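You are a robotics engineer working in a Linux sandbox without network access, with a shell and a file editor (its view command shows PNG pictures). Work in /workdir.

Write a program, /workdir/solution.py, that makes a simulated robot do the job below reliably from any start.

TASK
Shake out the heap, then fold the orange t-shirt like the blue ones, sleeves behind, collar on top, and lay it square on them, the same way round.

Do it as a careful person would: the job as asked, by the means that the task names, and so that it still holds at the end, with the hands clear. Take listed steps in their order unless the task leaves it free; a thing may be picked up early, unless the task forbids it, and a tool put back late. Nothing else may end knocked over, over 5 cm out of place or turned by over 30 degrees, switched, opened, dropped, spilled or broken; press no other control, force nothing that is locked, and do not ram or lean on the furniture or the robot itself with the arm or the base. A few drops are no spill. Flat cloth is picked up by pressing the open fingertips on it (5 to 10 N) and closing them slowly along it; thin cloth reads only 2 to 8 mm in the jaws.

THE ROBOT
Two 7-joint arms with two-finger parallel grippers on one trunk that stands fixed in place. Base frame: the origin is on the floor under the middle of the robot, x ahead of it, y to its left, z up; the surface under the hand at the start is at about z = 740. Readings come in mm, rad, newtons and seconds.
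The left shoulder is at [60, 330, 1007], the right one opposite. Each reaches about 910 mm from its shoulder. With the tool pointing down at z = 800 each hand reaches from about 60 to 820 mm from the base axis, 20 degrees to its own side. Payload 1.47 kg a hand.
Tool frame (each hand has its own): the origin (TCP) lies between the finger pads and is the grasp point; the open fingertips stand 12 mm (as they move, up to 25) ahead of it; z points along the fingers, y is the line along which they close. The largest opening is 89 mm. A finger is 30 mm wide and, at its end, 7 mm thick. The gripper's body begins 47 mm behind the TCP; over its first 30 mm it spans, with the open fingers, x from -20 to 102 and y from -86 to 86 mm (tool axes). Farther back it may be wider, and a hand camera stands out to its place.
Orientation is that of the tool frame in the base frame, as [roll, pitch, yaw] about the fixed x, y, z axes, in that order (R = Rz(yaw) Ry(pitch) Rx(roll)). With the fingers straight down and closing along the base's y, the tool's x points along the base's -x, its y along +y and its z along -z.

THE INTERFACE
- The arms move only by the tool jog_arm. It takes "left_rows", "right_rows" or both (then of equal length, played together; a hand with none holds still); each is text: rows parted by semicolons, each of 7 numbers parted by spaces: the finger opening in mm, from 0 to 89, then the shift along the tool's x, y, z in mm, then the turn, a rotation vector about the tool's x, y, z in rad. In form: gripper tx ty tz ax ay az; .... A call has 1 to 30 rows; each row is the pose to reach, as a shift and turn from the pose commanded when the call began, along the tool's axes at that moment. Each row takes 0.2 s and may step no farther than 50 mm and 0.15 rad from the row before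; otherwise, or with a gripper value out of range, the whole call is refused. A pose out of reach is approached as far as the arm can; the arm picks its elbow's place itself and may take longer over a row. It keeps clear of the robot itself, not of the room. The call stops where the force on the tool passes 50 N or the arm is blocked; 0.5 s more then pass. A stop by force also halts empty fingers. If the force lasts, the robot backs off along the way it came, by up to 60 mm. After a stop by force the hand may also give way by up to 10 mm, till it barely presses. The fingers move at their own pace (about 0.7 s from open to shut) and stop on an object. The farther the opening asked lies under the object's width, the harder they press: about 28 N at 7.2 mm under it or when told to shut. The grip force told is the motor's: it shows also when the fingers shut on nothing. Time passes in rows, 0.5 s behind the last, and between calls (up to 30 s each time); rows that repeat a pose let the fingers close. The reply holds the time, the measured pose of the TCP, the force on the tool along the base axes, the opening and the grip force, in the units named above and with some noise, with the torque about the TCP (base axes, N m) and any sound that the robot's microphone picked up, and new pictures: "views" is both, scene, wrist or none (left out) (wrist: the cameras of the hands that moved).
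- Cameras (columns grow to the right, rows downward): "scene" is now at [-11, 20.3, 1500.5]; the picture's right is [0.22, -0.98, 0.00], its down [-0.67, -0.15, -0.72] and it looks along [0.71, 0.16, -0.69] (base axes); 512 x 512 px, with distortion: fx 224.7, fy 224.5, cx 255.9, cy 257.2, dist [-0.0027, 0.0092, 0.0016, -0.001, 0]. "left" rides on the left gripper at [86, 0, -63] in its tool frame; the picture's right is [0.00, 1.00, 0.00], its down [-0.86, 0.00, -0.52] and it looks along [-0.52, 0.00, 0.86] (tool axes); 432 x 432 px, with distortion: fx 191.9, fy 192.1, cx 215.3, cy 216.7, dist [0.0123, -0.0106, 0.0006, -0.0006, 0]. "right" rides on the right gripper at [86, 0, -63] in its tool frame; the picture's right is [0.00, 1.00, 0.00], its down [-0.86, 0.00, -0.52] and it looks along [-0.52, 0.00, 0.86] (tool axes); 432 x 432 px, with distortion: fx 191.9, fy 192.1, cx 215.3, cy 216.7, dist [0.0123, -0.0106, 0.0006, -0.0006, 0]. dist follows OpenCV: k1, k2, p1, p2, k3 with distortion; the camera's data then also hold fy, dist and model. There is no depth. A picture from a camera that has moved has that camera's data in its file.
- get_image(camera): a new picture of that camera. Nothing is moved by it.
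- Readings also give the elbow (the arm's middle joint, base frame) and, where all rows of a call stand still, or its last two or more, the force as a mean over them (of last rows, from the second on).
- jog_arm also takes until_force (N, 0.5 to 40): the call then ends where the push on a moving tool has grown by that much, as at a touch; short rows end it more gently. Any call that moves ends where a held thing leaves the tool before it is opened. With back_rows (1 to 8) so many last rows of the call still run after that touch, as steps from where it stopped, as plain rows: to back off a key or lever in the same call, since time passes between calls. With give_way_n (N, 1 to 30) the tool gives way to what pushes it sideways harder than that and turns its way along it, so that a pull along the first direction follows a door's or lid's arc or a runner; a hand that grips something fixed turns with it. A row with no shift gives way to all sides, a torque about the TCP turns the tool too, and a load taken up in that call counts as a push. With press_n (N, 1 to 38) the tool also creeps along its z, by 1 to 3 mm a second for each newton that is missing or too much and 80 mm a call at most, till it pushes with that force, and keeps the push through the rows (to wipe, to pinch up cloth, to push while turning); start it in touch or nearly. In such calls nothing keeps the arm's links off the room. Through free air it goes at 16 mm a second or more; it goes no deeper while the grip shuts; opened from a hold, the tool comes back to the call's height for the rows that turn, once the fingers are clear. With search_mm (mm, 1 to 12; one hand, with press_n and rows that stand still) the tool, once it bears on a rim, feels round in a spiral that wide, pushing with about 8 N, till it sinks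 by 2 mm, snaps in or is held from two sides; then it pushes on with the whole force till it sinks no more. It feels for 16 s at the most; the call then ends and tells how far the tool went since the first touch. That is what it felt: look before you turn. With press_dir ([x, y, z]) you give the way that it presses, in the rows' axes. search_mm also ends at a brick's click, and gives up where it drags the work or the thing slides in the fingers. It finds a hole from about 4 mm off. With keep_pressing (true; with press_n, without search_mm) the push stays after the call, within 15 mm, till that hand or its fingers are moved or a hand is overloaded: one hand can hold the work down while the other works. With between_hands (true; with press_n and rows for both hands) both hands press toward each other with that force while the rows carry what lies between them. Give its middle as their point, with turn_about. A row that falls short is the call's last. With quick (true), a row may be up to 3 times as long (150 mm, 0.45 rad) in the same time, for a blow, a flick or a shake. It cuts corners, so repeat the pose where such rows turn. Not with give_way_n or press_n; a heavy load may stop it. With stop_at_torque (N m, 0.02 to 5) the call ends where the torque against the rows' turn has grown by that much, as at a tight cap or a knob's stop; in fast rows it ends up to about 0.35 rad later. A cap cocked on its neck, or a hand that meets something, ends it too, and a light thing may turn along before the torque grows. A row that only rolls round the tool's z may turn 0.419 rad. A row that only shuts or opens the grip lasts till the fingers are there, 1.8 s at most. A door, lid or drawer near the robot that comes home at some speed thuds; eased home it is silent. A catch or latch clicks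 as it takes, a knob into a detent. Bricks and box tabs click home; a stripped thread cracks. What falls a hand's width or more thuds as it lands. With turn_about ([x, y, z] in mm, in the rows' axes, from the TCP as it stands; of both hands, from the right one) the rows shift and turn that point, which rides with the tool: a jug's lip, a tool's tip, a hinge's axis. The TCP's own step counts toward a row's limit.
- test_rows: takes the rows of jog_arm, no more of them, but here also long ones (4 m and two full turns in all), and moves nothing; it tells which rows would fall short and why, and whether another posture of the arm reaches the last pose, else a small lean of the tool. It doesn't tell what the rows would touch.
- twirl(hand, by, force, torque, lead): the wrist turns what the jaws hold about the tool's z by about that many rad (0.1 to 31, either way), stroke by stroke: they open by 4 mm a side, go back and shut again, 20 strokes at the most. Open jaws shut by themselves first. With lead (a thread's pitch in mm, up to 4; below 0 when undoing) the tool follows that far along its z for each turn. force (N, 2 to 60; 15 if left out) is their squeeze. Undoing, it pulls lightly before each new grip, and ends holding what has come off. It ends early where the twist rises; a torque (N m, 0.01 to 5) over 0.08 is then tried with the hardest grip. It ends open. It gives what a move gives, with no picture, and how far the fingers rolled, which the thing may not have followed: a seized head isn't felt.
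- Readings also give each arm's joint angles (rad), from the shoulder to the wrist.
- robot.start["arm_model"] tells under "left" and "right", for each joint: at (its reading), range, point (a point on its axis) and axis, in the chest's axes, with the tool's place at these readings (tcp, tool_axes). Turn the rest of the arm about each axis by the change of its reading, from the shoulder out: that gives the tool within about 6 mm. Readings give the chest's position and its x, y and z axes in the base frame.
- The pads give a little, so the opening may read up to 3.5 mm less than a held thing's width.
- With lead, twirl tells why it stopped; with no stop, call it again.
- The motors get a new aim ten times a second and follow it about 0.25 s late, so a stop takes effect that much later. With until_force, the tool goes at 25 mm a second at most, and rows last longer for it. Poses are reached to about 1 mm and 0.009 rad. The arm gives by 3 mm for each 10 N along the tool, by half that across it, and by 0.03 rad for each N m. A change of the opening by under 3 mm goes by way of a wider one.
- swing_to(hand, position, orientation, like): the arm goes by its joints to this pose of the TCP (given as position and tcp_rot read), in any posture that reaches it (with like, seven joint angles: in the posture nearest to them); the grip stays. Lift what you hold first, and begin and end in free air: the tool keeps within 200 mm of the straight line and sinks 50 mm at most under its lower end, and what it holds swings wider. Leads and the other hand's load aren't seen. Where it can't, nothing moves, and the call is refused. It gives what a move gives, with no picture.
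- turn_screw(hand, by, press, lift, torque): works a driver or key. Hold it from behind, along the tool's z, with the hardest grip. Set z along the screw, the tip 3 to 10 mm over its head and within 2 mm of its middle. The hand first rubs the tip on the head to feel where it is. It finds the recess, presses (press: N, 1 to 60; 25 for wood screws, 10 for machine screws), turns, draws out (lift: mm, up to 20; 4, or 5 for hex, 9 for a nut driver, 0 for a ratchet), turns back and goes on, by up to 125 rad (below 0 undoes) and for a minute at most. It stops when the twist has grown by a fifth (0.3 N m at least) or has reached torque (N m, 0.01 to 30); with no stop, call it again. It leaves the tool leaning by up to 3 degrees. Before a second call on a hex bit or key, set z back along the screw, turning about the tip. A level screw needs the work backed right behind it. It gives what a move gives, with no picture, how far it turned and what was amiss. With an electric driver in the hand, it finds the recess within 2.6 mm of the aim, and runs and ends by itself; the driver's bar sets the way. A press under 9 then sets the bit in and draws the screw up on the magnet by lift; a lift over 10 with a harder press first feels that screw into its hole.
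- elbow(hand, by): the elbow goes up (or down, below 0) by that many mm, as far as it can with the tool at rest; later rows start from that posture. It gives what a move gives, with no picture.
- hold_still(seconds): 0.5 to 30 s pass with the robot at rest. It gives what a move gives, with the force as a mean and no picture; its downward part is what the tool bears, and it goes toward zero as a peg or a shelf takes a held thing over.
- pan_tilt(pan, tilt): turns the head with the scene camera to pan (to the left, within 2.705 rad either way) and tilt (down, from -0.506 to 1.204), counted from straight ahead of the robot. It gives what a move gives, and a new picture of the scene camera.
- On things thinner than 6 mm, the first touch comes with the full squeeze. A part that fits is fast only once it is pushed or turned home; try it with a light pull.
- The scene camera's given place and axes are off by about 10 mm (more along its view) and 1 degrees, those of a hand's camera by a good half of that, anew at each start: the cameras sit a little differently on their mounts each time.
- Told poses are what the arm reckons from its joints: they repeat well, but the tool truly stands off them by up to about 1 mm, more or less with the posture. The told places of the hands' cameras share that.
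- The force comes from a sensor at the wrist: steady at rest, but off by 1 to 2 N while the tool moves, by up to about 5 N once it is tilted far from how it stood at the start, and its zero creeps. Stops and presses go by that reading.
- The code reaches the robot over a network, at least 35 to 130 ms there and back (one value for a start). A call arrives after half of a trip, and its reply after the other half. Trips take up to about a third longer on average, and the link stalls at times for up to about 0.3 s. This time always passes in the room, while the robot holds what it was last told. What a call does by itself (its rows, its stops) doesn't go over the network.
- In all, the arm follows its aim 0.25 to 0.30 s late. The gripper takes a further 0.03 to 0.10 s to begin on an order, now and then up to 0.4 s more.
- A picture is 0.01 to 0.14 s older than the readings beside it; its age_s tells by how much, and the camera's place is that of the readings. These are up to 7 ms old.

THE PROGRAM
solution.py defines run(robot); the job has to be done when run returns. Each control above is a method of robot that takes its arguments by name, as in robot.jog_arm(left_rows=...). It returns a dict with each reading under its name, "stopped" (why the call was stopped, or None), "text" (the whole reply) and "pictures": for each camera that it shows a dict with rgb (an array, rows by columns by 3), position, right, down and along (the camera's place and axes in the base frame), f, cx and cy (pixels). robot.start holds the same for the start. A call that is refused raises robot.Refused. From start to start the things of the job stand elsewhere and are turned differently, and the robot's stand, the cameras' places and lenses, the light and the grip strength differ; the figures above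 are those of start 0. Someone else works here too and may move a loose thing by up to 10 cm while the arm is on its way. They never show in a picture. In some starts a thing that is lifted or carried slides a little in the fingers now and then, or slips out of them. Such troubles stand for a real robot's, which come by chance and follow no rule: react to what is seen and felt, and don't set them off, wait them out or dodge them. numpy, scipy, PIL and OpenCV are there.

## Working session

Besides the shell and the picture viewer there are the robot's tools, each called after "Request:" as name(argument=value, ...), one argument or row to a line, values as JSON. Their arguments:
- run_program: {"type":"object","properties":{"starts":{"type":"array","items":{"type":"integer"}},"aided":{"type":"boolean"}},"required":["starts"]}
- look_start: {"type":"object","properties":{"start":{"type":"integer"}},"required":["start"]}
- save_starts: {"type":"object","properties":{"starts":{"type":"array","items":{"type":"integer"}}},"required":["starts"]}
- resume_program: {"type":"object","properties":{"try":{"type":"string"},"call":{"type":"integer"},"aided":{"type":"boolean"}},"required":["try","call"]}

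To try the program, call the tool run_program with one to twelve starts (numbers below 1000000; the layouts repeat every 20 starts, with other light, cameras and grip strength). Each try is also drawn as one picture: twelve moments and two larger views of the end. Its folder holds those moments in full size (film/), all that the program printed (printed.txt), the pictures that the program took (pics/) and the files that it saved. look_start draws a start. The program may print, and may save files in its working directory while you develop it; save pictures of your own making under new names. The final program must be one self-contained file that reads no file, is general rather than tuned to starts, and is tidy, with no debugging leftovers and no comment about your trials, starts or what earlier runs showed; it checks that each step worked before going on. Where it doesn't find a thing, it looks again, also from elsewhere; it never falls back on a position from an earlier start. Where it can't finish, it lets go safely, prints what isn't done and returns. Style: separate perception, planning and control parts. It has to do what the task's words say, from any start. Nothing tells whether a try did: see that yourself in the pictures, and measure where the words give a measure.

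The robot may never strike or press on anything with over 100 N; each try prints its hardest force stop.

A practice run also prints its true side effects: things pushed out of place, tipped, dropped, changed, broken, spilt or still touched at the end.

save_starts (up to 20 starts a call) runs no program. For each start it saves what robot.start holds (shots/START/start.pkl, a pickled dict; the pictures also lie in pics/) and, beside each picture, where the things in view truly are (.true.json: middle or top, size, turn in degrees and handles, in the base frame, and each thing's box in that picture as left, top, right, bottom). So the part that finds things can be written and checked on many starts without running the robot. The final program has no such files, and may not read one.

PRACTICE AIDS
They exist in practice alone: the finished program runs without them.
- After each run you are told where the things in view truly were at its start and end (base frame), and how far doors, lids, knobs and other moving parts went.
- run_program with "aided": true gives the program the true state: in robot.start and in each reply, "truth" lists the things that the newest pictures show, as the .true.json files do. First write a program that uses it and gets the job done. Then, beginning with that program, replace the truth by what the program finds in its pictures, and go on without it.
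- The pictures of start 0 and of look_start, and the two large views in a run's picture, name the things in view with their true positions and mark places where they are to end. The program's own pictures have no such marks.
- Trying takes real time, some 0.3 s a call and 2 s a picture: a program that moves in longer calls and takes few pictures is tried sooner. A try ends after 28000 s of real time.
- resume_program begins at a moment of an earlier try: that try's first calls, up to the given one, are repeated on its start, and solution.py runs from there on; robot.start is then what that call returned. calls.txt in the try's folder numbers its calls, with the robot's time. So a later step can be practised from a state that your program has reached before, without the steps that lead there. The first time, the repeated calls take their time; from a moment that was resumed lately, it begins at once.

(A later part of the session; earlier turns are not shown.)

```bash
cd /workdir; cat src/d_lie.py src/d_pile.py
```

```text
Lie = namedtuple('Lie', 'kind corners')
Lie.__doc__ = "Two free corners of the shirt, of the kind 'hem' or 'cuffs'."


def fold_along(a, b, stays):
    """The shirt's outline when folded along a-b, with the side of the point `stays` left in place."""
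    normal = unit(perp(b - a))
    normal *= np.sign((stays - a) @ normal)
    sheet = Frame((400, 0), 0)
    cells = sheet.local(MAP_XY[draw([sheet.world(SHIRT)])])
    cells -= 2 * np.minimum((cells - a) @ normal, 0)[:, None] * normal
    mask = np.zeros(MAP_SHAPE, bool)
    mask[tuple(np.round((sheet.world(cells) - MAP_ORIGIN) / CELL).astype(int).T)] = True
    border = sheet.local(outline(ndimage.binary_closing(mask, iterations=2)))
    return cv2.approxPolyDP(border.astype(np.float32), 3, True)[:, 0].astype(float)


def patterns():
    """The outlines that the shirt takes when laid down from two of its corners."""
    flip = np.array([-1.0, 1.0])
    hem, cuffs = Lie('hem', np.array([HEM, HEM * flip])), Lie('cuffs', np.array([CUFF_TOP, CUFF_TOP * flip]))
    yield SHIRT, hem
    for held, other, stays, lie in (
            (CUFF_TOP, CUFF_TOP, HEM, hem), (CUFF_LOW, CUFF_LOW, HEM, hem),
            (CUFF_TOP, CUFF_LOW, HEM, hem), (CUFF_TOP, SHOULDER, HEM, hem),
            (HEM, NECK, HEM * flip, hem), (HEM, SHOULDER, HEM * flip, hem),
            (HEM, CUFF_TOP, CUFF_TOP, cuffs)):
        shape = fold_along(np.array(held, float), other * flip, stays)
        yield shape, lie
        if held != other:
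            yield shape * flip, lie


def evenly(curve, step=4.0):
    """Points at even steps along a curve, as complex numbers."""
    length = np.r_[0, np.cumsum(distance(curve[1:], curve[:-1]))]
    return np.interp(np.linspace(0, length[-1], round(length[-1] / step) + 1), length, curve @ [1, 1j])


def ripples(curves):
    """How far the points of each curve lie to its side, with its overall bend played down."""
    chords = curves[:, -1:] - curves[:, :1]
    aside = np.imag((curves - curves[:, :1]) * np.conj(chords)) / np.maximum(abs(chords), 1)
    bends = np.vander(np.linspace(-1, 1, curves.shape[1]), 4)
    return aside - 0.8 * aside @ (bends @ np.linalg.pinv(bends))


def find_cuffs(top):
    """The sleeves' tips, found along the outline from the notch of the neck; None without one."""
    border = ndimage.gaussian_filter1d(top.outline, 1.5, axis=0, mode='wrap')
    border = evenly(np.vstack([border, border[:1]]))[:-1]
    if np.imag(np.conj(border) * np.roll(border, -1)).sum() < 0:
        border = border[::-1]
    notch = evenly(np.vstack([NECKLINE[::-1] * [-1, 1], NECKLINE]))
    stretches = np.array([np.roll(border, len(notch) // 2 - i)[:len(notch)] for i in range(len(border))])
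    misfit = np.std(ripples(stretches) - ripples(notch[None]), axis=1)
    if misfit.min() > 1.8:
        return None
    border = np.roll(border, -misfit.argmin())
    chords = np.roll(border, -12) - np.roll(border, 12)
    bulge = -np.imag((border - np.roll(border, 12)) * np.conj(chords)) / np.maximum(abs(chords), 1)
    tips = [border[steps[bulge[steps].argmax()]] for steps in (np.arange(45, 85), -np.arange(45, 85))]
    return [np.array([tip.real, tip.imag]) for tip in tips]


def recognise(top):
    """The corners to lift the shirt by, or None if it is a mere heap."""
    if top.area < 0.45 * SHIRT_AREA:
        return None
    cuffs = find_cuffs(top)
    if cuffs:
        return Lie('cuffs', cuffs)
    fits = [(*fit_outline(top.cloth, shape, np.arange(0, 2 * np.pi, 0.25)), lie) for shape, lie in patterns()]
    frame, score, (kind, corners) = max(fits, key=lambda fit: fit[1])
    if score < 0.75:
        return None
    outward = {'hem': (1, 1), 'cuffs': (1, -0.3)}[kind]
    return Lie(kind, [top.extreme(frame.u * outward[0] * np.sign(corner[0]) + frame.v * outward[1],
                                  frame.world(corner)) for corner in corners])


def shows_print(top):
    return np.count_nonzero(top.print) * CELL ** 2 > 700


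def find_neck(top, frame):
    """The point between both tips of the collar, which are sought near where `frame` has them."""
    return np.mean([top.extreme(0.1 * side * frame.u - frame.v, frame.world((side * NECK[0], 0)), 35)
                    for side in (1, -1)], 0)


def shoulder_drop(top, frame):
    """How far below the neck the cloth begins on the lower of the two shoulders."""
    u, v = frame.local(top.points).T
    return max(v[abs(u - shoulder) < 5].min(initial=1000) for shoulder in (-115, 115))


def find_laid_out(top, hem):
    """The frame of the shirt that trails flat from the middle of its raised hem, or None."""
    if top.area < 0.5 * SHIRT_AREA:
        return None
    frame, score = fit_outline(top.cloth, SHIRT, [0], MAP_XY[..., 0] < hem[0] - 120)
    neck = find_neck(top, frame)
    frame = Frame(neck, heading(hem - neck))
    note('laid', frame.origin, frame.angle, score, shoulder_drop(top, frame), top.print.sum())
    return frame if score > 0.88 and shoulder_drop(top, frame) < 50 else None


def find_half_folded(top, frame):
    """The frame of the shirt that is folded in half, square to its fold, and its length."""
    border = frame.local(top.outline)
    fold = border[(abs(border[:, 0]) < 130) & (border[:, 1] > 170)]
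    if len(fold) < 50:
        return frame, 0
    frame = Frame(frame.origin, frame.angle - np.arctan(np.polyfit(*fold.T, 1)[0]))
    u, v = frame.local(top.points).T
    neck, end = np.percentile(v[abs(u) < 100], [0.1, 99.5])
    middle = np.percentile(u[v > end - 40], [0.5, 99.5]).mean()
    return Frame(frame.world((middle, neck)), frame.angle), end - neck


Packet = namedtuple('Packet', 'frame width length fill')
Packet.__doc__ = 'A folded shirt: `frame` is at the middle of its collar edge, with v towards its fold.'


def find_packet(top, angle):
    """The tightest rectangle round the cloth whose v axis is near `angle`."""
    def extent(turn):
        return np.percentile(Frame((0, 0), turn).local(top.points), [0.3, 99.7], axis=0)

    angle = min(angle + np.arange(-0.3, 0.3, 0.01), key=lambda turn: np.diff(extent(turn), axis=0).prod())
    low, high = extent(angle) + [[-CELL / 2], [CELL / 2]]
    frame = Frame(Frame((0, 0), angle).world(((low[0] + high[0]) / 2, low[1])), angle)
    return Packet(frame, *(high - low), top.area / np.prod(high - low))


Pile = namedtuple('Pile', 'frame width length top')
Pile.__doc__ = "The top shirt of the pile: `frame` is at its collar edge, with v towards its fold."


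def pile_masks(view, z):
    """The blue pile and the white frame of its print, or None if it is not wholly in view."""
    rgb, seen = rectify(view, z)
    blue = largest_blob(ndimage.binary_opening(is_blue(rgb) & seen, iterations=2))
    if blue.sum() * CELL ** 2 < 15000:
        return None
    hull = draw([cv2.convexHull(MAP_XY[blue].astype(np.float32))[:, 0]])
    red = channels(rgb)[0]
    level = (np.median(red[blue]) + np.percentile(red[hull], 97)) / 2
    white = hull & (red > level) & ~is_orange(rgb)
    shirt = ndimage.binary_fill_holes(ndimage.binary_closing(blue | white, iterations=2))
    patch = largest_blob(ndimage.binary_opening(ndimage.binary_fill_holes(white), iterations=6))
    if not patch.any() or not seen[ndimage.binary_dilation(shirt, iterations=3)].all():
        return None
    return shirt, patch


def pile_height(views):
    """The height of the pile's print, by the parallax between two views of it."""
    level = TABLE_Z + 30
    masks = [pile_masks(view, level) for view in views]
    if any(mask is None for mask in masks):
        return None
    spots = [MAP_XY[mask[1]].mean(0) for mask in masks]
    slopes = [(view.position[:2] - spot) / (view.position[2] - level) for view, spot in zip(views, spots)]
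    closing = slopes[0] - slopes[1]
    return level + (spots[1] - spots[0]) @ closing / (closing @ closing)


def find_pile(view, top):
    masks = pile_masks(view, top - 5)
    if masks is None:
        return None
    shirt, patch = MAP_XY[masks[0]], MAP_XY[masks[1]]
    down = np.linalg.eigh(np.cov(patch.T))[1][:, 0]
    down *= np.sign(down @ (patch.mean(0) - shirt.mean(0)))
    axes = Frame((0, 0), heading(down))
    low, high = np.percentile(axes.local(shirt), [0.1, 99.9], axis=0)
    middle = (axes.local(patch).mean(0)[0] + (low[0] + high[0]) / 2) / 2
    return Pile(Frame(axes.world((middle, low[1])), axes.angle), *(high - low), top)
```

```bash
cd /workdir; cat src/e_control.py src/f_skills.py
```

```text
# ---------------------------------------------------------------------------------------
# Control: the arms
# ---------------------------------------------------------------------------------------

TIP = 25.0                      # the shut fingertips stand this far ahead of the TCP
WRIST_TO_TIP = 271.6
SHOULDERS = {hand: np.array([60.0, 330.0 * SIDE[hand], 1007.0]) for hand in HANDS}
DOWNWARD = Rotation.from_matrix(np.diag([-1.0, 1.0, -1.0]))

Goal = namedtuple('Goal', 'tip yaw grip lean', defaults=(None,) * 4)
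Goal.__doc__ = """Where the fingertips go; `lean` is the way and angle that they point off straight down.

What is left out stays as it is, but a new place without a lean means an upright hand.
"""


def pointing(lean):
    angle = np.linalg.norm(lean)
    return np.r_[np.asarray(lean) * np.sinc(angle / np.pi), -np.cos(angle)]


def stretch(hand, tip, axis):
    """How far the arm is stretched with the tool along `axis`, as a share of its reach."""
    wrist = np.asarray(tip) - WRIST_TO_TIP * axis - SHOULDERS[hand]
    along = wrist @ axis
    return np.hypot(np.linalg.norm(wrist - along * axis) - 76, along) / 632


def tool_rotation(hand, state):
    """The tool's turn for (x, y, z, yaw, lean x, lean y), leaning outward as reach needs."""
    wanted = Rotation.from_rotvec([state[5], -state[4], 0]) * Rotation.from_euler('z', state[3]) * DOWNWARD
    axis = wanted.apply([0, 0, 1.0])
    if stretch(hand, state[:3], axis) < 1:
        return wanted
    hinge = at(-perp(unit(state[:2] - SHOULDERS[hand][:2])), 0)
    angles = np.arange(0, 1.7, 0.01)[:, None]
    axes = (axis * np.cos(angles) + np.cross(hinge, axis) * np.sin(angles)
            + hinge * (hinge @ axis) * (1 - np.cos(angles)))
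    needs = np.array([stretch(hand, state[:3], leant) for leant in axes])
    least = np.argmax(needs < 1) if needs.min() < 1 else needs.argmin()
    return Rotation.from_rotvec(hinge * angles[least]) * wanted


class Arms:
    """Moves both hands along lists of goals and keeps the latest readings."""

    def __init__(self, robot):
        self.robot, self.readings = robot, dict(robot.start)
        self.grip = {hand: round(self.width(hand)) if self.width(hand) > 20 else 0 for hand in HANDS}
        self.state, self.rotation = {}, {}
        for hand in HANDS:
            self.adopt(hand, SIDE[hand] * (self.readings[hand + '_joint angles'][6] + 2.6))

    def width(self, hand):
        return self.readings[hand + '_width']

    def force(self, hand):
        return np.array(self.readings[hand + '_ft_force'])

    def turn(self, hand):
        return Rotation.from_euler('xyz', self.readings[hand + '_tcp_rot'])

    def tip(self, hand):
        return np.array(self.readings[hand + '_position']) + self.turn(hand).apply([0, 0, TIP])

    def adopt(self, hand, yaw_near):
        """Take the measured pose as the commanded one."""
        rotation = self.rotation[hand] = self.turn(hand)
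        axis = rotation.apply([0, 0, 1.0])
        lean = unit(axis[:2]) * np.arccos(np.clip(-axis[2], -1, 1))
        yaw = heading((Rotation.from_rotvec([-lean[1], lean[0], 0]) * rotation).apply([-1.0, 0, 0]))
        self.state[hand] = np.r_[self.tip(hand), yaw_near + wrap(yaw - yaw_near), lean]

    def aim(self, hand, state, goal):
        """The state that a goal leads to."""
        state = state.copy()
        if goal.tip is not None:
            state[:3], state[4:] = goal.tip, 0
        if goal.yaw is not None:
            state[3] = goal.yaw
        if goal.lean is not None:
            state[4:] = goal.lean
        return state

    def path(self, goals, step, turn):
        """Rows of (state, rotation, grip) for each hand, played together."""
        state, rotation, grip = dict(self.state), dict(self.rotation), dict(self.grip)
        rows = {hand: [] for hand in goals}
        for leg in range(max(map(len, goals.values()))):
            ends, turns, cost = {}, {}, 1e-9
            for hand, way in goals.items():
                goal = way[min(leg, len(way) - 1)]
                ends[hand] = self.aim(hand, state[hand], goal)
                grip[hand] = grip[hand] if goal.grip is None else goal.grip
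                length = distance(ends[hand][:3], state[hand][:3])
                keys = Rotation.concatenate([rotation[hand]] + [
                    tool_rotation(hand, between) for between in np.linspace(state[hand], ends[hand], 9)[1:]])
                turns[hand] = Slerp(np.linspace(0, 1, 9), keys)
                cost = np.maximum(cost, (keys[:-1].inv() * keys[1:]).magnitude() / turn)
                cost = np.maximum(cost, length / 8 / step)
            total = np.r_[0, np.cumsum(cost)]
            count = max(1, int(np.ceil(total[-1] - 1e-4)))
            for share in np.interp(np.arange(1, count + 1) / count * total[-1], total, np.linspace(0, 1, 9)):
                for hand in goals:
                    rotation[hand] = turns[hand](share)
                    rows[hand].append((state[hand] + (ends[hand] - state[hand]) * share, rotation[hand], grip[hand]))
            state = ends
        return rows

    def row_text(self, hand, rows):
        back = self.rotation[hand].inv()
        start = self.state[hand][:3] - self.rotation[hand].apply([0, 0, TIP])
        numbers = [[grip, *back.apply(state[:3] - rotation.apply([0, 0, TIP]) - start),
                    *(back * rotation).as_rotvec()] for state, rotation, grip in rows]
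        return '; '.join(' '.join(f'{n:.4f}' for n in row) for row in numbers)

    def is_off(self, hand):
        return (distance(self.state[hand][:3], self.tip(hand)) > 6
                or (self.rotation[hand].inv() * self.turn(hand)).magnitude() > 0.04)

    def move(self, goals, step=45.0, **options):
        """Follow the goals of each hand at `step` mm a row; tells whether all were reached."""
        if step > 45:
            options['quick'] = True
        rows = self.path(goals, step, 0.36 if step > 45 else 0.125)
        for first in range(0, len(next(iter(rows.values()))), 30):
            part = {hand: way[first:first + 30] for hand, way in rows.items()}
            texts = {hand + '_rows': self.row_text(hand, way) for hand, way in part.items()}
            self.readings.update(self.robot.jog_arm(**texts, **options))
            stopped = self.readings['stopped']
            for hand, way in part.items():
                state, self.rotation[hand], self.grip[hand] = way[-1]
                self.state[hand] = state.copy()
                if 'press_n' in options:
                    give = 0.3 * abs(self.force(hand)[2]) * self.rotation[hand].apply([0, 0, 1.0])
                    self.state[hand][:3] = self.tip(hand) + give
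            if not stopped and any(map(self.is_off, part)):
                self.readings.update(self.robot.hold_still(seconds=0.5))
            astray = [hand for hand in part if stopped or self.is_off(hand)]
            for hand in astray:
                self.adopt(hand, self.state[hand][3])
            if astray:
                return False
        return True

    def swing(self, hand, goal, like):
        """Go by the joints to an upright pose, in the posture nearest to `like`."""
        rotation = Rotation.from_euler('z', goal.yaw) * DOWNWARD
        try:
            self.readings.update(self.robot.swing_to(
                hand=hand, position=(goal.tip - rotation.apply([0, 0, TIP])).tolist(),
                orientation=rotation.as_euler('xyz').tolist(), like=like))
        except self.robot.Refused:
            return
        self.adopt(hand, goal.yaw)


# ---------------------------------------------------------------------------------------
# Control: looking, pinching and letting go
# ---------------------------------------------------------------------------------------

EMPTY_JAWS = 0.9
PINCH_FORCE = 7
ELBOW_UP = [-0.2, -0.5, 0.0, 2.2, 0.0, 1.4, -0.2]
Grasp = namedtuple('Grasp', 'edge inward depth thickness yaw dip', defaults=(18, 3, None, 0.0))
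Grasp.__doc__ = 'A pinch of the last `depth` mm of cloth at `edge`, closing along `inward`.'


class Setback(Exception):
    """A step did not work, and the shirt has to be looked at afresh."""


def closing_yaw(hand, way):
    """The yaw near the middle of the wrist's range at which the jaws close along `way`."""
    yaw = heading(way) - np.pi / 2
    return yaw + np.pi * np.round((SIDE[hand] * (np.pi + 0.3) - yaw) / np.pi)


def level_lean(hand, tip, closing):
    """The least lean that reaches `tip` and keeps both fingertips at one height."""
    way = perp(closing)
    way *= np.sign(way @ (tip[:2] - SHOULDERS[hand][:2]))
    for angle in np.arange(0, 0.9, 0.02):
        if stretch(hand, tip, pointing(way * angle)) < 0.99:
            return way * angle
    return None


class Hands:
    """The robot's basic skills with cloth."""

    def __init__(self, robot):
        self.robot, self.arms = robot, Arms(robot)
        self.fixes = {name: np.zeros(6) for name in HANDS + ('scene',)}
        self.table, self.pan = None, None

    def view(self, name):
        return View(name, self.robot.get_image(camera=name)['pictures'][name], self.fixes[name])

    def glance(self, pan=0.0):
        """A view of the table from the head."""
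        if pan != self.pan:
            self.robot.pan_tilt(pan=pan, tilt=0.8)
            self.pan = pan
        return self.view('scene')

    def parked(self, hand):
        return Goal((400, 400 * SIDE[hand], 1050), np.pi * SIDE[hand], 40)

    def park(self, *hands):
        """Take hands out of the way, and bring arms that have wandered back to elbow-up."""
        hands = [hand for hand in hands if distance(self.arms.state[hand][:3], self.parked(hand).tip) > 5]
        if hands:
            self.arms.move({hand: [self.parked(hand)] for hand in hands}, step=120)
        for hand in hands:
            if np.abs(np.array(self.arms.readings[hand + '_joint angles']) - ELBOW_UP).max() > 0.7:
                self.arms.swing(hand, self.parked(hand), ELBOW_UP)

    def calibrate(self):
        views = []
        for (x, y, z), yaw, lean in (((430, 350, 1060), 0.5, 0), ((400, 400, 900), 1, 0.1),
                                     ((430, 380, 920), 1.5, 0), ((520, 350, 1060), 1, 0.45)):
            self.arms.move({hand: [Goal((x, y * SIDE[hand], z), yaw * np.pi * SIDE[hand], 89, (lean, 0))]
                            for hand in HANDS}, step=120)
            views += [self.view(hand) for hand in HANDS]
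        self.fixes, self.table = calibrate(views + [self.glance()])

    def look(self, centre, height=480, hand=None):
        """The table round `centre`, seen from `height` above it by a hand's camera."""
        hand = hand or ('left' if centre[1] > -40 else 'right')
        tip = (np.clip(centre[0] - 55 - 0.1 * height, 300, 600), centre[1], TABLE_Z + height - 112)
        self.park(*HANDS)
        self.arms.move({hand: [Goal(tip, np.pi * SIDE[hand], 89, (0.35, 0))]}, step=120)
        return self.view(hand)

    def holds(self, hand):
        return EMPTY_JAWS < self.arms.width(hand) < 20

    def carry(self, goals, step=45.0):
        """Move hands that hold the cloth, and make sure that they still do."""
        if not self.arms.move(goals, step) and all(map(self.holds, goals)):
            self.arms.move({hand: way[-1:] for hand, way in goals.items()}, min(step, 45))
        if not all(map(self.holds, goals)):
            raise Setback('the cloth slipped out of the fingers')

    def pinch(self, grasps):
        """Pinch until each hand has cloth, deeper after a miss; returns the points that are held."""
        held = {}
        for deeper in (0, 9, 18):
            grasps = {hand: grasp._replace(depth=grasp.depth + min(deeper, 9))
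                      for hand, grasp in grasps.items() if hand not in held}
            for hand, edge in self.pinch_once(grasps).items():
                if self.holds(hand):
                    held[hand] = edge + grasps[hand].inward * grasps[hand].depth
            if all(hand in held for hand in grasps):
                return held
        raise Setback('the fingers did not get the cloth')

    def pinch_once(self, grasps, floor=TABLE_Z, margin=14):
        """Pinch up the cloth's edge, with the outer finger sweeping in along the bare table."""
        poses = {}
        for hand, grasp in grasps.items():
            lean = level_lean(hand, at(grasp.edge + grasp.inward * 10, floor), grasp.inward)
            if lean is None:
                raise Setback('the cloth is out of reach')
            yaw = closing_yaw(hand, grasp.inward) if grasp.yaw is None else grasp.yaw
            poses[hand] = yaw, lean, grasp.depth + margin + 7

        def goal(hand, edge, height, shut=0.0):
            grasp, (yaw, lean, opening) = grasps[hand], poses[hand]
            sine = np.sin(np.linalg.norm(lean))
            opening *= 1 - shut
            xy = edge + grasp.inward * (grasp.depth - opening / 2) + unit(lean) * min(25 * sine, 10)
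            step = opening / 2 * np.sin(grasp.dip)
            z = floor + 15 * sine + max(step + 1, grasp.thickness - step) + height
            return Goal(at(xy, z), yaw, opening, lean + grasp.inward * grasp.dip)

        if not self.arms.move({hand: [goal(hand, grasp.edge, 56)] for hand, grasp in grasps.items()}, step=100):
            raise Setback('the hand could not get over the cloth')
        edges = {}
        for hand, grasp in grasps.items():
            close_up = TopView([self.view(hand)], floor + grasp.thickness)
            edges[hand] = close_up.edge(grasp.edge, -grasp.inward)
            if edges[hand] is None:
                raise Setback('the cloth is not where it was')
        self.arms.move({hand: [goal(hand, edges[hand], 16), goal(hand, edges[hand], 0)]
                        for hand, grasp in grasps.items()}, step=40)
        strokes = (0, 0.04, 0.28, 0.52, 0.76, 0.92, 1)
        self.arms.move({hand: [goal(hand, edges[hand], 0, shut) for shut in strokes]
                        for hand, grasp in grasps.items()}, press_n=PINCH_FORCE)
        return edges

    def let_go(self, away, opening=22, slide=30):
        """Open a little and draw each hand out level, which strokes the pinched edge flat."""
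        goals = {}
        for hand, way in away.items():
            tip, lean = self.arms.state[hand][:3], self.arms.state[hand][4:]
            goals[hand] = [Goal(tip + at(way * along, up), None, opening, lean)
                           for along, up in ((2, 1), (4, 2), (slide / 2, 2), (slide, 3), (slide + 10, 45))]
        self.arms.move(goals, step=45)

    def turn_over(self, moves, rise=0.3, tilt=0.55):
        """Carry pinched edges over in an arc; `moves` has each hand's end point and yaw."""
        goals = {}
        for hand, (end, yaw) in moves.items():
            start = self.arms.state[hand]
            chord = end - start[:3]
            goals[hand] = []
            for angle in np.linspace(0, np.pi, 6)[1:]:
                share = (1 - np.cos(angle)) / 2
                height = rise * np.linalg.norm(chord) * np.sin(angle) + 10 * (share < 1)
                lean = start[4:] * (1 - share) - unit(chord[:2]) * tilt * share
                goals[hand].append(Goal(start[:3] + chord * share + [0, 0, height],
                                        start[3] + (yaw - start[3]) * share, None, lean))
        self.carry(goals, step=35)

    def open(self, *hands):
        """Let go of whatever is held, and lift the hands off it."""
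        goals = {}
        for hand in hands:
            tip, lean = self.arms.state[hand][:3], self.arms.state[hand][4:]
            goals[hand] = [Goal(grip=40)] * 2 + [Goal(at(tip, max(tip[2], TABLE_Z + 160)), lean=lean)]
        if goals:
            self.arms.move(goals, step=60)


class Span:
    """Both hands, holding the cloth between them."""

    def __init__(self, hands):
        self.hands, self.arms = hands, hands.arms
        left, right = (self.arms.state[hand][:3] for hand in HANDS)
        self.middle, self.width = (left + right) / 2, distance(left[:2], right[:2])
        self.angle = heading(left - right) - np.pi / 2
        self.yaws = {hand: self.arms.state[hand][3] - self.angle for hand in HANDS}

    def goals(self, stations):
        """Each station has the (x, y, z) of the middle and the way that the span faces."""
        return {hand: [Goal(at((x, y) + perp(direction(angle)) * SIDE[hand] * self.width / 2, z),
                            SIDE[hand] * np.clip(SIDE[hand] * (self.yaws[hand] + angle), 0.2, 5.0))
                       for x, y, z, angle in stations] for hand in HANDS}

    def go(self, *stations, step=45.0):
        way = []
        for station in stations:
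            legs = int(abs(station[3] - self.angle) / 0.4) + 1
            way += list(np.linspace(np.r_[self.middle, self.angle], station, legs + 1)[1:])
            self.middle, self.angle = np.array(station[:3], float), station[3]
        self.hands.carry(self.goals(way), step)

    def tighten(self, widest, slack):
        """Part the hands until the cloth is taut, then ease it by `slack`."""
        self.width = widest
        self.arms.move(self.goals([(*self.middle, self.angle)]), step=6, until_force=3)
        self.width = distance(*(self.arms.tip(hand) for hand in HANDS)) - slack

    def shake(self):
        high = (*self.middle, self.angle)
        low = (*(self.middle + [25, 0, -70]), self.angle)
        self.go(high, low, high, low, high, high, high, step=100)
```

```bash
cd /workdir; cat src/g_plan.py
```

```text
# ---------------------------------------------------------------------------------------
# Planning
# ---------------------------------------------------------------------------------------

HEM_GRIP = 16                   # a hem is held this far in from its corners
HEM_SPAN = 315
CREASE = 94                     # the sides are turned over about this line
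REACH = 910                     # from a shoulder to the fingertips
PACKET_INSET = 24
PACKET_YAW = {'left': 0.5 * np.pi, 'right': -1.5 * np.pi}
PACKET_GRIP = 26                # so much of the packet's fold goes into the jaws


def yaw_near(way, wanted):
    """The yaw nearest to `wanted` at which the jaws close along `way`."""
    yaw = heading(way) - np.pi / 2
    return yaw + np.pi * np.round((wanted - yaw) / np.pi)


def tip_grasp(top, tip, depth=22):
    """A pinch at a point that stands out from the cloth."""
    inward = unit(top.points[distance(top.points, tip) < 55].mean(0) - tip)
    return Grasp(tip, inward, depth, 5)


def can_pinch(hand, grasp, table):
    x, y = grasp.edge - grasp.inward * 25
    return (table[0] + 5 < x and table[2] < y < table[3]
            and level_lean(hand, at(grasp.edge, TABLE_Z), grasp.inward) is not None)


def plan_heap_grasp(top, table, skip):
    """The hand and pinch for the heap's most outstanding tip, passing over `skip` of them."""
    tips = top.outline[np.argsort(-distance(top.outline, top.points.mean(0)))]
    choices = []
    while len(tips):
        grasp = tip_grasp(top, tips[0])
        choices += [(hand, grasp) for hand in HANDS if can_pinch(hand, grasp, table)][:1]
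        tips = tips[distance(tips, tips[0]) > 50]
    if not choices:
        raise Setback('the shirt is out of reach')
    return choices[skip % len(choices)]


def left_first(points, facing=0.0):
    return sorted(points, key=lambda point: -point @ perp(direction(facing)))


def plan_cuff_grasps(top, cuffs):
    return {hand: tip_grasp(top, cuff) for hand, cuff in zip(HANDS, left_first(cuffs))}


def plan_hem_grasps(top, corners, facing=0.0, yaws=(0.5 * np.pi, -1.2 * np.pi)):
    """Pinches just inside both corners of the hem, for a span that faces that way."""
    left, right = left_first(corners, facing)
    along = unit(left - right)
    inward = perp(along) * np.sign(perp(along) @ (top.points.mean(0) - left))
    return {hand: Grasp(corner - SIDE[hand] * along * HEM_GRIP, inward, yaw=yaw_near(inward, yaw))
            for hand, corner, yaw in zip(HANDS, (left, right), yaws)}


def plan_side_grasp(top, frame, side):
    """The pinch on a sleeve that takes the whole side of the half-folded shirt with it."""
    edge = top.edge(frame.world((side * 200, 120)), side * frame.u, span=90)
    if edge is None:
        raise Setback('a side of the shirt is not where it should be')
    return Grasp(edge, -side * frame.u, 22, 4)


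def plan_packet_grasps(top, packet):
    """Pinches at both ends of the packet's fold, where the folded sides lie on it."""
    frame = packet.frame
    local = frame.local(top.points)
    right, left = np.percentile(local[local[:, 1] > packet.length - 50, 0], [0.5, 99.5])
    return {hand: Grasp(frame.world((u, packet.length)), -frame.v, PACKET_GRIP, 9, PACKET_YAW[hand] + frame.angle, 0.33)
            for hand, u in zip(HANDS, (left - PACKET_INSET, right + PACKET_INSET))}


def plan_packet_way(frame, across, stations):
    """Goals for the hands that hold the packet's fold; each station has v, z and a lean along v."""
    return {hand: [Goal(at(frame.world((across[hand], v)), z), PACKET_YAW[hand] + frame.angle, None,
                        frame.v * lean - frame.u * SIDE[hand] * 0.25)
                   for v, z, lean in stations] for hand in HANDS}


def plan_shortfall(target, across, z):
    """How far short of the `target` frame's origin the hands have to stay, for their reach."""
    for short in range(0, 200, 4):
        if all(distance(at(target.world((across[hand], -short)), z), SHOULDERS[hand]) < REACH for hand in HANDS):
            break
    return short
```

```bash
cd /workdir; cat src/h_task.py; cat dev/hooks.py dev/go.sh dev/e21.py dev/e22.py
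```

```text
# ---------------------------------------------------------------------------------------
# The job
# ---------------------------------------------------------------------------------------

class Job:
    def __init__(self, robot):
        self.hands = Hands(robot)
        self.arms = self.hands.arms
        self.lane = 100.0
        self.heaps = 0

    def prepare(self):
        """Calibrate, and choose a lane on the table that is clear of the pile."""
        if self.hands.table is None:
            self.hands.calibrate()
        self.lane = max(100.0, self.spot_pile()[:, 1].max() + 300)

    def spot_pile(self):
        self.hands.park(*HANDS)
        for pan in (0.0, -0.5, 0.5):
            rgb, seen = rectify(self.hands.glance(pan), TABLE_Z + 35)
            blue = MAP_XY[largest_blob(ndimage.binary_opening(is_blue(rgb) & seen, iterations=2))]
            if len(blue) * CELL ** 2 > 15000:
                return blue
        raise Setback('the pile is nowhere to be seen')

    def measure_pile(self):
        middle = self.spot_pile().mean(0)
        views = [self.hands.look(middle + [0, aside], 440, 'right') for aside in (-90, 90)]
        height = pile_height(views)
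        piles = [] if height is None else [find_pile(view, height) for view in views]
        if not piles or None in piles:
            raise Setback('the pile is not wholly in view')
        ends = [np.mean([pile.frame.world((0, v * pile.length)) for pile in piles], 0) for v in (0, 1)]
        return Pile(Frame(ends[0], heading(ends[1] - ends[0])), np.mean([pile.width for pile in piles]),
                    distance(*ends), height)

    def survey(self):
        """Find the shirt with the head's camera, then look at it from above."""
        self.hands.park(*HANDS)
        for pan in (0.0, -0.5, 0.5):
            scene = self.hands.glance(pan)
            top = TopView([scene])
            if top.area > 8000:
                return TopView([self.hands.look((top.points.min(0) + top.points.max(0)) / 2), scene])
        raise Setback('the shirt is nowhere to be seen')

    # -- shaking out --------------------------------------------------------------------

    def shake_and_trail(self, hand, low):
        """Shake the shirt by one point, then draw it out to the left with its lowest point trailing."""
        high = Goal((500, 0, TABLE_Z + 630), SIDE[hand] * np.pi)
        tip = self.arms.state[hand][:3]
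        self.hands.carry({hand: [Goal(tip + [0, 0, 130]), high]}, step=80)
        dip = Goal(np.add(high.tip, [0, 0, -95]))
        self.hands.carry({hand: [dip, high, dip, high, dip] + [high] * 4}, step=100)
        self.hands.carry({hand: [Goal((500, 610 - low, TABLE_Z + low))]})

    def pinch_trailing_end(self, hand):
        scene = self.hands.glance()
        rough = TopView([scene]).extreme(np.array([0, -1.0]))
        self.arms.move({hand: [Goal(at(rough - [40, 20], TABLE_Z + 190), SIDE[hand] * np.pi, 60, (0.25, 0))]},
                       step=120)
        top = TopView([self.hands.view(hand)])
        self.hands.pinch({hand: tip_grasp(top, top.extreme(np.array([0, -1.0]), rough, 120))})

    def hang_heap(self, top):
        """Go from lowest point to lowest point, to two corners that are far apart."""
        hand, grasp = plan_heap_grasp(top, self.hands.table, self.heaps)
        self.heaps += 1
        self.hands.pinch({hand: grasp})
        self.shake_and_trail(hand, 200 if hand == 'left' else 330)
        self.hands.open(*HANDS)
        self.hands.park(*HANDS)
        self.pinch_trailing_end('left')
        self.shake_and_trail('left', 250)
        self.pinch_trailing_end('right')
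        span = Span(self.hands)
        span.width = 380
        span.go((470, self.lane + 40, 1150, 0), step=60)
        return span

    def hang_by_cuffs(self, grasps):
        self.hands.pinch(grasps)
        span = Span(self.hands)
        span.width = min(span.width - 30, 410)
        span.go((*span.middle[:2], TABLE_Z + 120, span.angle), (470, self.lane + 40, 1190, 0), step=60)
        return span

    def hang_by_hem(self, grasps):
        self.hands.pinch(grasps)
        span = Span(self.hands)
        span.width = min(span.width, 300) - 10
        span.go((*span.middle[:2], TABLE_Z + 200, span.angle), (500, self.lane, 1260, 0), step=60)
        span.tighten(430, 45)
        note('hem', span.width + 45)
        return span

    def shake_and_lay(self, span):
        span.tighten(580, 15)
        span.shake()
        y, end = self.lane + 40, np.interp(span.width, [500, 550], [750, 700])
        span.go((295, y, 1160, 0), (295, y, 1160, 0), (end - 90, y, 795, 0), (end, y, 780, 0))
        self.hands.open(*HANDS)

    def change_hands(self, span):
        """Put the hem down pointing away from the robot, and take each corner with the other hand."""
        turned = np.pi / 2
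        span.go((545, 160, 1230, turned), (545, 160, TABLE_Z + 235, turned), (545, -40, TABLE_Z + 22, turned))
        corners = [self.arms.state[hand][:2].copy() for hand in HANDS]
        self.hands.let_go({hand: np.array([0, -1.0]) for hand in HANDS})
        self.hands.open(*HANDS)
        top = TopView([self.hands.look((545, 0), 400)])
        corners = [top.extreme(np.array([way, -1.0]), corner) for way, corner in zip((-1, 1), corners)]
        self.hands.park(*HANDS)
        return self.hang_by_hem(plan_hem_grasps(top, corners, -turned, (np.pi, -np.pi)))

    def lay_face_down(self, span):
        """Lay the shirt out by its hem, which stays in the hands; returns its frame."""
        hem, face_up, changed = np.array([840, self.lane]), False, False
        for _ in range(5):
            span.width = min(span.width, HEM_SPAN)
            span.shake()
            if not changed and (face_up or shows_print(TopView([self.hands.glance()], TABLE_Z + 150))):
                span, face_up, changed = self.change_hands(span), False, True
                continue
            span.go(*[(350, self.lane, 1260, 0)] * 2)
            span.go((390, self.lane, 1200, 0), (770, self.lane, 830, 0), (*hem, 800, 0), step=110)
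            top = TopView([self.hands.glance()])
            frame, face_up = find_laid_out(top, hem), shows_print(top)
            if frame is not None and not face_up:
                return frame
            span.go((600, self.lane, 1050, 0), (500, self.lane, 1260, 0), step=60)
        self.shake_and_lay(span)
        raise Setback('the shirt does not lie flat')

    def spread(self):
        """Lift and lay the shirt by ever better corners, until it can be laid out by its hem."""
        for _ in range(4):
            top = self.survey()
            lie = recognise(top)
            note('lie', lie, top.area)
            self.hands.park(*HANDS)
            grasps = lie and {'hem': plan_hem_grasps, 'cuffs': plan_cuff_grasps}[lie.kind](top, lie.corners)
            if not grasps or not all(can_pinch(*item, self.hands.table) for item in grasps.items()):
                span = self.hang_heap(top)
            elif lie.kind == 'cuffs':
                span = self.hang_by_cuffs(grasps)
            else:
                span = self.hang_by_hem(grasps)
                if 260 < span.width < 350:
                    return self.lay_face_down(span)
            self.shake_and_lay(span)
        raise Setback('the shirt does not shake out')

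    # -- folding ------------------------------------------------------------------------

    def fold_in_half(self, frame):
        half = Span(self.hands).width / 2
        self.hands.turn_over({hand: (at(frame.world((SIDE[hand] * half, 28)), TABLE_Z + 18),
                                     self.arms.state[hand][3] + frame.angle) for hand in HANDS}, tilt=0.24)
        self.hands.let_go({hand: -frame.v for hand in HANDS}, opening=18)
        self.hands.open(*HANDS)
        top = TopView([self.hands.look(frame.world((0, 120)), 380)])
        frame, length = find_half_folded(top, frame)
        note('half', frame.origin, frame.angle, length)
        if abs(length - HEM[1] / 2) > 22:
            raise Setback('the fold in half is askew')
        return frame, top

    def fold_side(self, hand, frame, top):
        side = SIDE[hand]
        grasp = plan_side_grasp(top, frame, side)
        self.hands.park(OTHER[hand])
        held = frame.local(self.hands.pinch({hand: grasp})[hand])
        note('side', held)
        end = at(frame.world((2 * side * CREASE - held[0], held[1])), TABLE_Z + 28)
        self.hands.turn_over({hand: (end, self.arms.state[hand][3])}, rise=0.35, tilt=0.5)
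        self.hands.let_go({hand: grasp.inward}, opening=18)
        self.hands.open(hand)

    def fold(self, frame):
        frame, top = self.fold_in_half(frame)
        self.fold_side('left', frame, top)
        self.fold_side('right', frame, TopView([self.hands.look(frame.world((0, 120)), 380, 'right')]))
        return frame

    # -- stacking -----------------------------------------------------------------------

    def pick_up(self, top, packet):
        """Hang the packet by both ends of its fold; returns how each hand holds it."""
        grasps = plan_packet_grasps(top, packet)
        self.hands.park(*HANDS)
        self.hands.pinch({'right': grasps['right']})
        self.hands.carry({'right': [Goal(self.arms.state['right'][:3] + [0, 0, 6], lean=packet.frame.u * 0.45)]})
        self.arms.move({'left': [Goal(at(grasps['left'].edge + packet.frame.u * 70, 900), grasps['left'].yaw, 50)]}, step=120)
        self.hands.pinch({'left': grasps['left']})
        across = {hand: packet.frame.local(grasp.edge)[0] for hand, grasp in grasps.items()}
        held = packet.length - PACKET_GRIP
        self.hands.carry(plan_packet_way(packet.frame, across, [
            (held - back, TABLE_Z + up, 0) for back, up in ((10, 40), (90, 150), (170, held), (190, held + 75))]),
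            step=35)
        return across

    def lay_on(self, pile, packet, across):
        """Lay the hanging packet on the pile, collar first, which turns it face up."""
        half, hang = packet.length / 2, packet.length - PACKET_GRIP + 5
        target = Frame(pile.frame.world((0, pile.length / 2 + 6)), wrap(pile.frame.angle + np.pi))
        short = plan_shortfall(Frame(target.world((0, half + 5)), target.angle), across, pile.top + hang)
        note('short', short, self.hands.robot.n)
        if short > 12: raise Setback('far')
        self.hands.carry(plan_packet_way(target, across, [(half + 5, pile.top + hang + up, 0) for up in (30, 28, 26)]), step=35)
        self.hands.glance(-0.5)
        self.hands.carry(plan_packet_way(target, across, [(v, pile.top + up, lean) for v, up, lean in (
            (half, hang + 3, 0), (half - 0.45 * hang, 0.62 * hang, 0),
            (PACKET_GRIP - half + 25, 45, 0.2), (PACKET_GRIP - half, 24, 0.28))]), step=25)
        self.hands.let_go({hand: -target.v for hand in HANDS}, opening=30, slide=40)
        self.hands.open(*HANDS)

    def stack(self, frame):
        pile = self.measure_pile()
        top = TopView([self.hands.look(frame.world((0, 120)), 380)], TABLE_Z + 12)
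        packet = find_packet(top, frame.angle)
        note('pile', pile.frame.origin, pile.frame.angle, np.array(pile[1:]), 'packet', frame.local(packet.frame.origin), packet.frame.angle - frame.angle, *packet[1:])
        self.lay_on(pile, packet, self.pick_up(top, packet))
        top = TopView([self.hands.look(pile.frame.world((0, pile.length / 2)), 400, 'right')], pile.top + 14)
        laid = find_packet(top, pile.frame.angle)
        note('final', pile.frame.local(laid.frame.world([(0, 0), (0, laid.length)])).ravel(), wrap(laid.frame.angle - pile.frame.angle), *laid[1:], top.print.sum())
        self.hands.park(*HANDS)

    def put_down(self):
        """Lower whatever is still held onto the table, and let go of it."""
        held = [hand for hand in HANDS if self.hands.holds(hand) and self.arms.tip(hand)[2] > TABLE_Z + 130]
        self.hands.open(*[hand for hand in HANDS if hand not in held])
        if held:
            self.hands.park(*[hand for hand in HANDS if hand not in held])
            shift = (550, self.lane) - np.mean([self.arms.state[hand][:2] for hand in held], 0)
            self.arms.move({hand: [Goal(at(self.arms.state[hand][:2] + shift, z))
                                   for z in (self.arms.state[hand][2], TABLE_Z + 100)] for hand in held})
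            self.hands.open(*held)


def do_job(job, attempts):
    for _ in range(attempts):
        try:
            job.prepare()
            job.stack(job.fold(job.spread()))
            return
        except Setback as setback:
            print(f'Setback: {setback}.')
            note('SETBACK', setback)
            job.put_down()
    job.hands.park(*HANDS)
    print('Not done: the orange t-shirt is not folded on the pile.')


import pickle, time, os, builtins
def log(*a):
    with open('log.txt','a') as f: builtins.print(*a,file=f)
np.set_printoptions(suppress=True,precision=1,linewidth=200)
STD=('time_s','left_','right_','chest','head','left joints','right joints','truth')
class Spy:
    def __init__(s,r): s.r=r; s.start=r.start; s.Refused=r.Refused; s.n=0; s.t0=time.time(); s.hands=None; s.tee=None; s.truth=None
    def __getattr__(s,name):
        f=getattr(s.r,name)
        def call(**k):
            rep=f(**k); s.n+=1
            import sys
            fr=sys._getframe(1);st=[]
            while fr and len(st)<4:
                if fr.f_code.co_name not in('move','view','glance','carry','<listcomp>','<dictcomp>'): st.append(fr.f_code.co_name)
                if fr.f_code.co_name=='run': break
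                fr=fr.f_back
            if name=='get_image':
                c=k['camera'];s.truth=rep.get('truth')
                pickle.dump(dict(rep['pictures'][c],name=c,truth=rep.get('truth'),fix=s.hands.fixes[c] if s.hands else np.zeros(6),tag='/'.join(st)),open(f'{s.n:03d}_{c}.pkl','wb'))
                t=[t for t in rep.get('truth') or [] if 'orange' in t['name']]
                s.tee=t[0] if t else s.tee
                log(s.n,'pic',c,'/'.join(st[:3]),*([t[0]['own_corners'],t[0]['neck'],t[0]['lies_open']] if t else []))
            elif 'left_position' in rep:
                def tip(h): return np.round(np.array(rep[h+'_position'])+Rotation.from_euler('xyz',rep[h+'_tcp_rot']).apply([0,0,25])).astype(int).tolist()
                log(s.n,f"[{time.time()-s.t0:.0f}s sim {rep['time_s']:.1f}]",'/'.join(st[:3]),*[f"{h[0]}:{tip(h)} w{rep[h+'_width']} F{rep[h+'_ft_force']} j{np.array(rep[h+'_joint angles'])}" for h in HANDS if name!='jog_arm' or h+'_rows' in k],*[x[:140] for x in rep['text'].split('\n') if not x.startswith(STD)])
            else: log(s.n,name,rep['text'][:400])
            return rep
        return call
def dev_hands(robot,cached=True):
    spy=Spy(robot);hands=Hands(spy);spy.hands=hands
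    pic=robot.get_image(camera='scene')['pictures']['scene'];spy.n+=1
    fn=f"/workdir/dev/cal/{pic['f']:.2f}_{pic['cx']:.2f}.pkl"
    if cached and os.path.exists(fn): hands.fixes,hands.table=pickle.load(open(fn,'rb'))
    else:
        hands.calibrate()
        try: pickle.dump((hands.fixes,hands.table),open(fn,'wb'))
        except Exception as e: log('nosave',e)
    log('cal',hands.table,{k:np.r_[v[:3]*1000,v[3:]] for k,v in hands.fixes.items()})
    return hands
def note(*a): log('NOTE',*[round(float(x),3) if isinstance(x,float) else x for x in a])
def dev_job(robot,cached=True):
    job=Job(robot);job.hands=dev_hands(robot,cached);job.arms=job.hands.arms
    return job
cd /workdir; cat src/*.py dev/hooks.py dev/$1.py > solution.py; python3 -m pyflakes solution.py 2>/dev/null | head; python3 -c "import solution"; date
PACKET_INSET=28;PACKET_GRIP=26
_pu=Job.pick_up
def pick_up(self,top,packet):
    r=_pu(self,top,packet);self.hands.glance(0.0);return r
Job.pick_up=pick_up
def run(robot):
    job=dev_job(robot);job.stack(Frame((391.4,87.5),0.041))
PACKET_INSET=28
def lay_on(self, pile, packet, across):
    half, hang = packet.length / 2, packet.length + 10
    target = Frame(pile.frame.world((0, pile.length / 2)), wrap(pile.frame.angle + np.pi))
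    way=lambda st: plan_packet_way(target, across, [(v, pile.top + up, 0) for v, up in st])
    def neck(tag,v):
        self.hands.glance(-0.5);t=self.hands.robot.tee
        note(tag,'neck ahead',np.round(target.local(t['neck'][:2])-[0,v]),'z',t['neck'][2]-pile.top,'hem',np.round(target.local(np.array(t['own_corners'])[:2,:2])-[0,v]).ravel())
    for short,run,n,d1,d2 in ((90,120,2,20,60),(90,120,2,0,60),(90,120,2,45,70),(90,80,2,15,60),(120,180,2,20,75),(120,180,2,50,85),(120,210,3,30,80),(70,120,2,20,60)):
        v=half-short
        self.hands.carry(way([(v,hang+20)]),step=35)
        self.hands.carry(way([(v-run,hang+14)]),step=30)
        self.hands.robot.hold_still(seconds=1.0)
        if short==90 and d1==20: neck('hanging',v-run)
        t0=self.arms.readings['time_s']
        self.hands.carry(way([(v-run+run*(i+1)/n,hang+14) for i in range(n)]+[(v,hang+14-d1),(v-5,hang+14-d2),(v-10,hang-80)]),step=150)
        neck(f'run {run}/{n} d {d1} {d2}',v)
    self.hands.carry(plan_packet_way(target, across, [(v, pile.top + up, lean) for v, up, lean in (
            (half - 0.5 * hang, 0.5 * hang, 0),(35 - half, 45, 0.2), (8 - half, 22, 0.28))]), step=25)
    self.hands.let_go({hand: -target.v for hand in HANDS}, opening=30, slide=40)
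    self.hands.open(*HANDS)
Job.lay_on=lay_on
def run(robot):
    job=dev_job(robot);job.stack(Frame((391.4,87.5),0.041))
```

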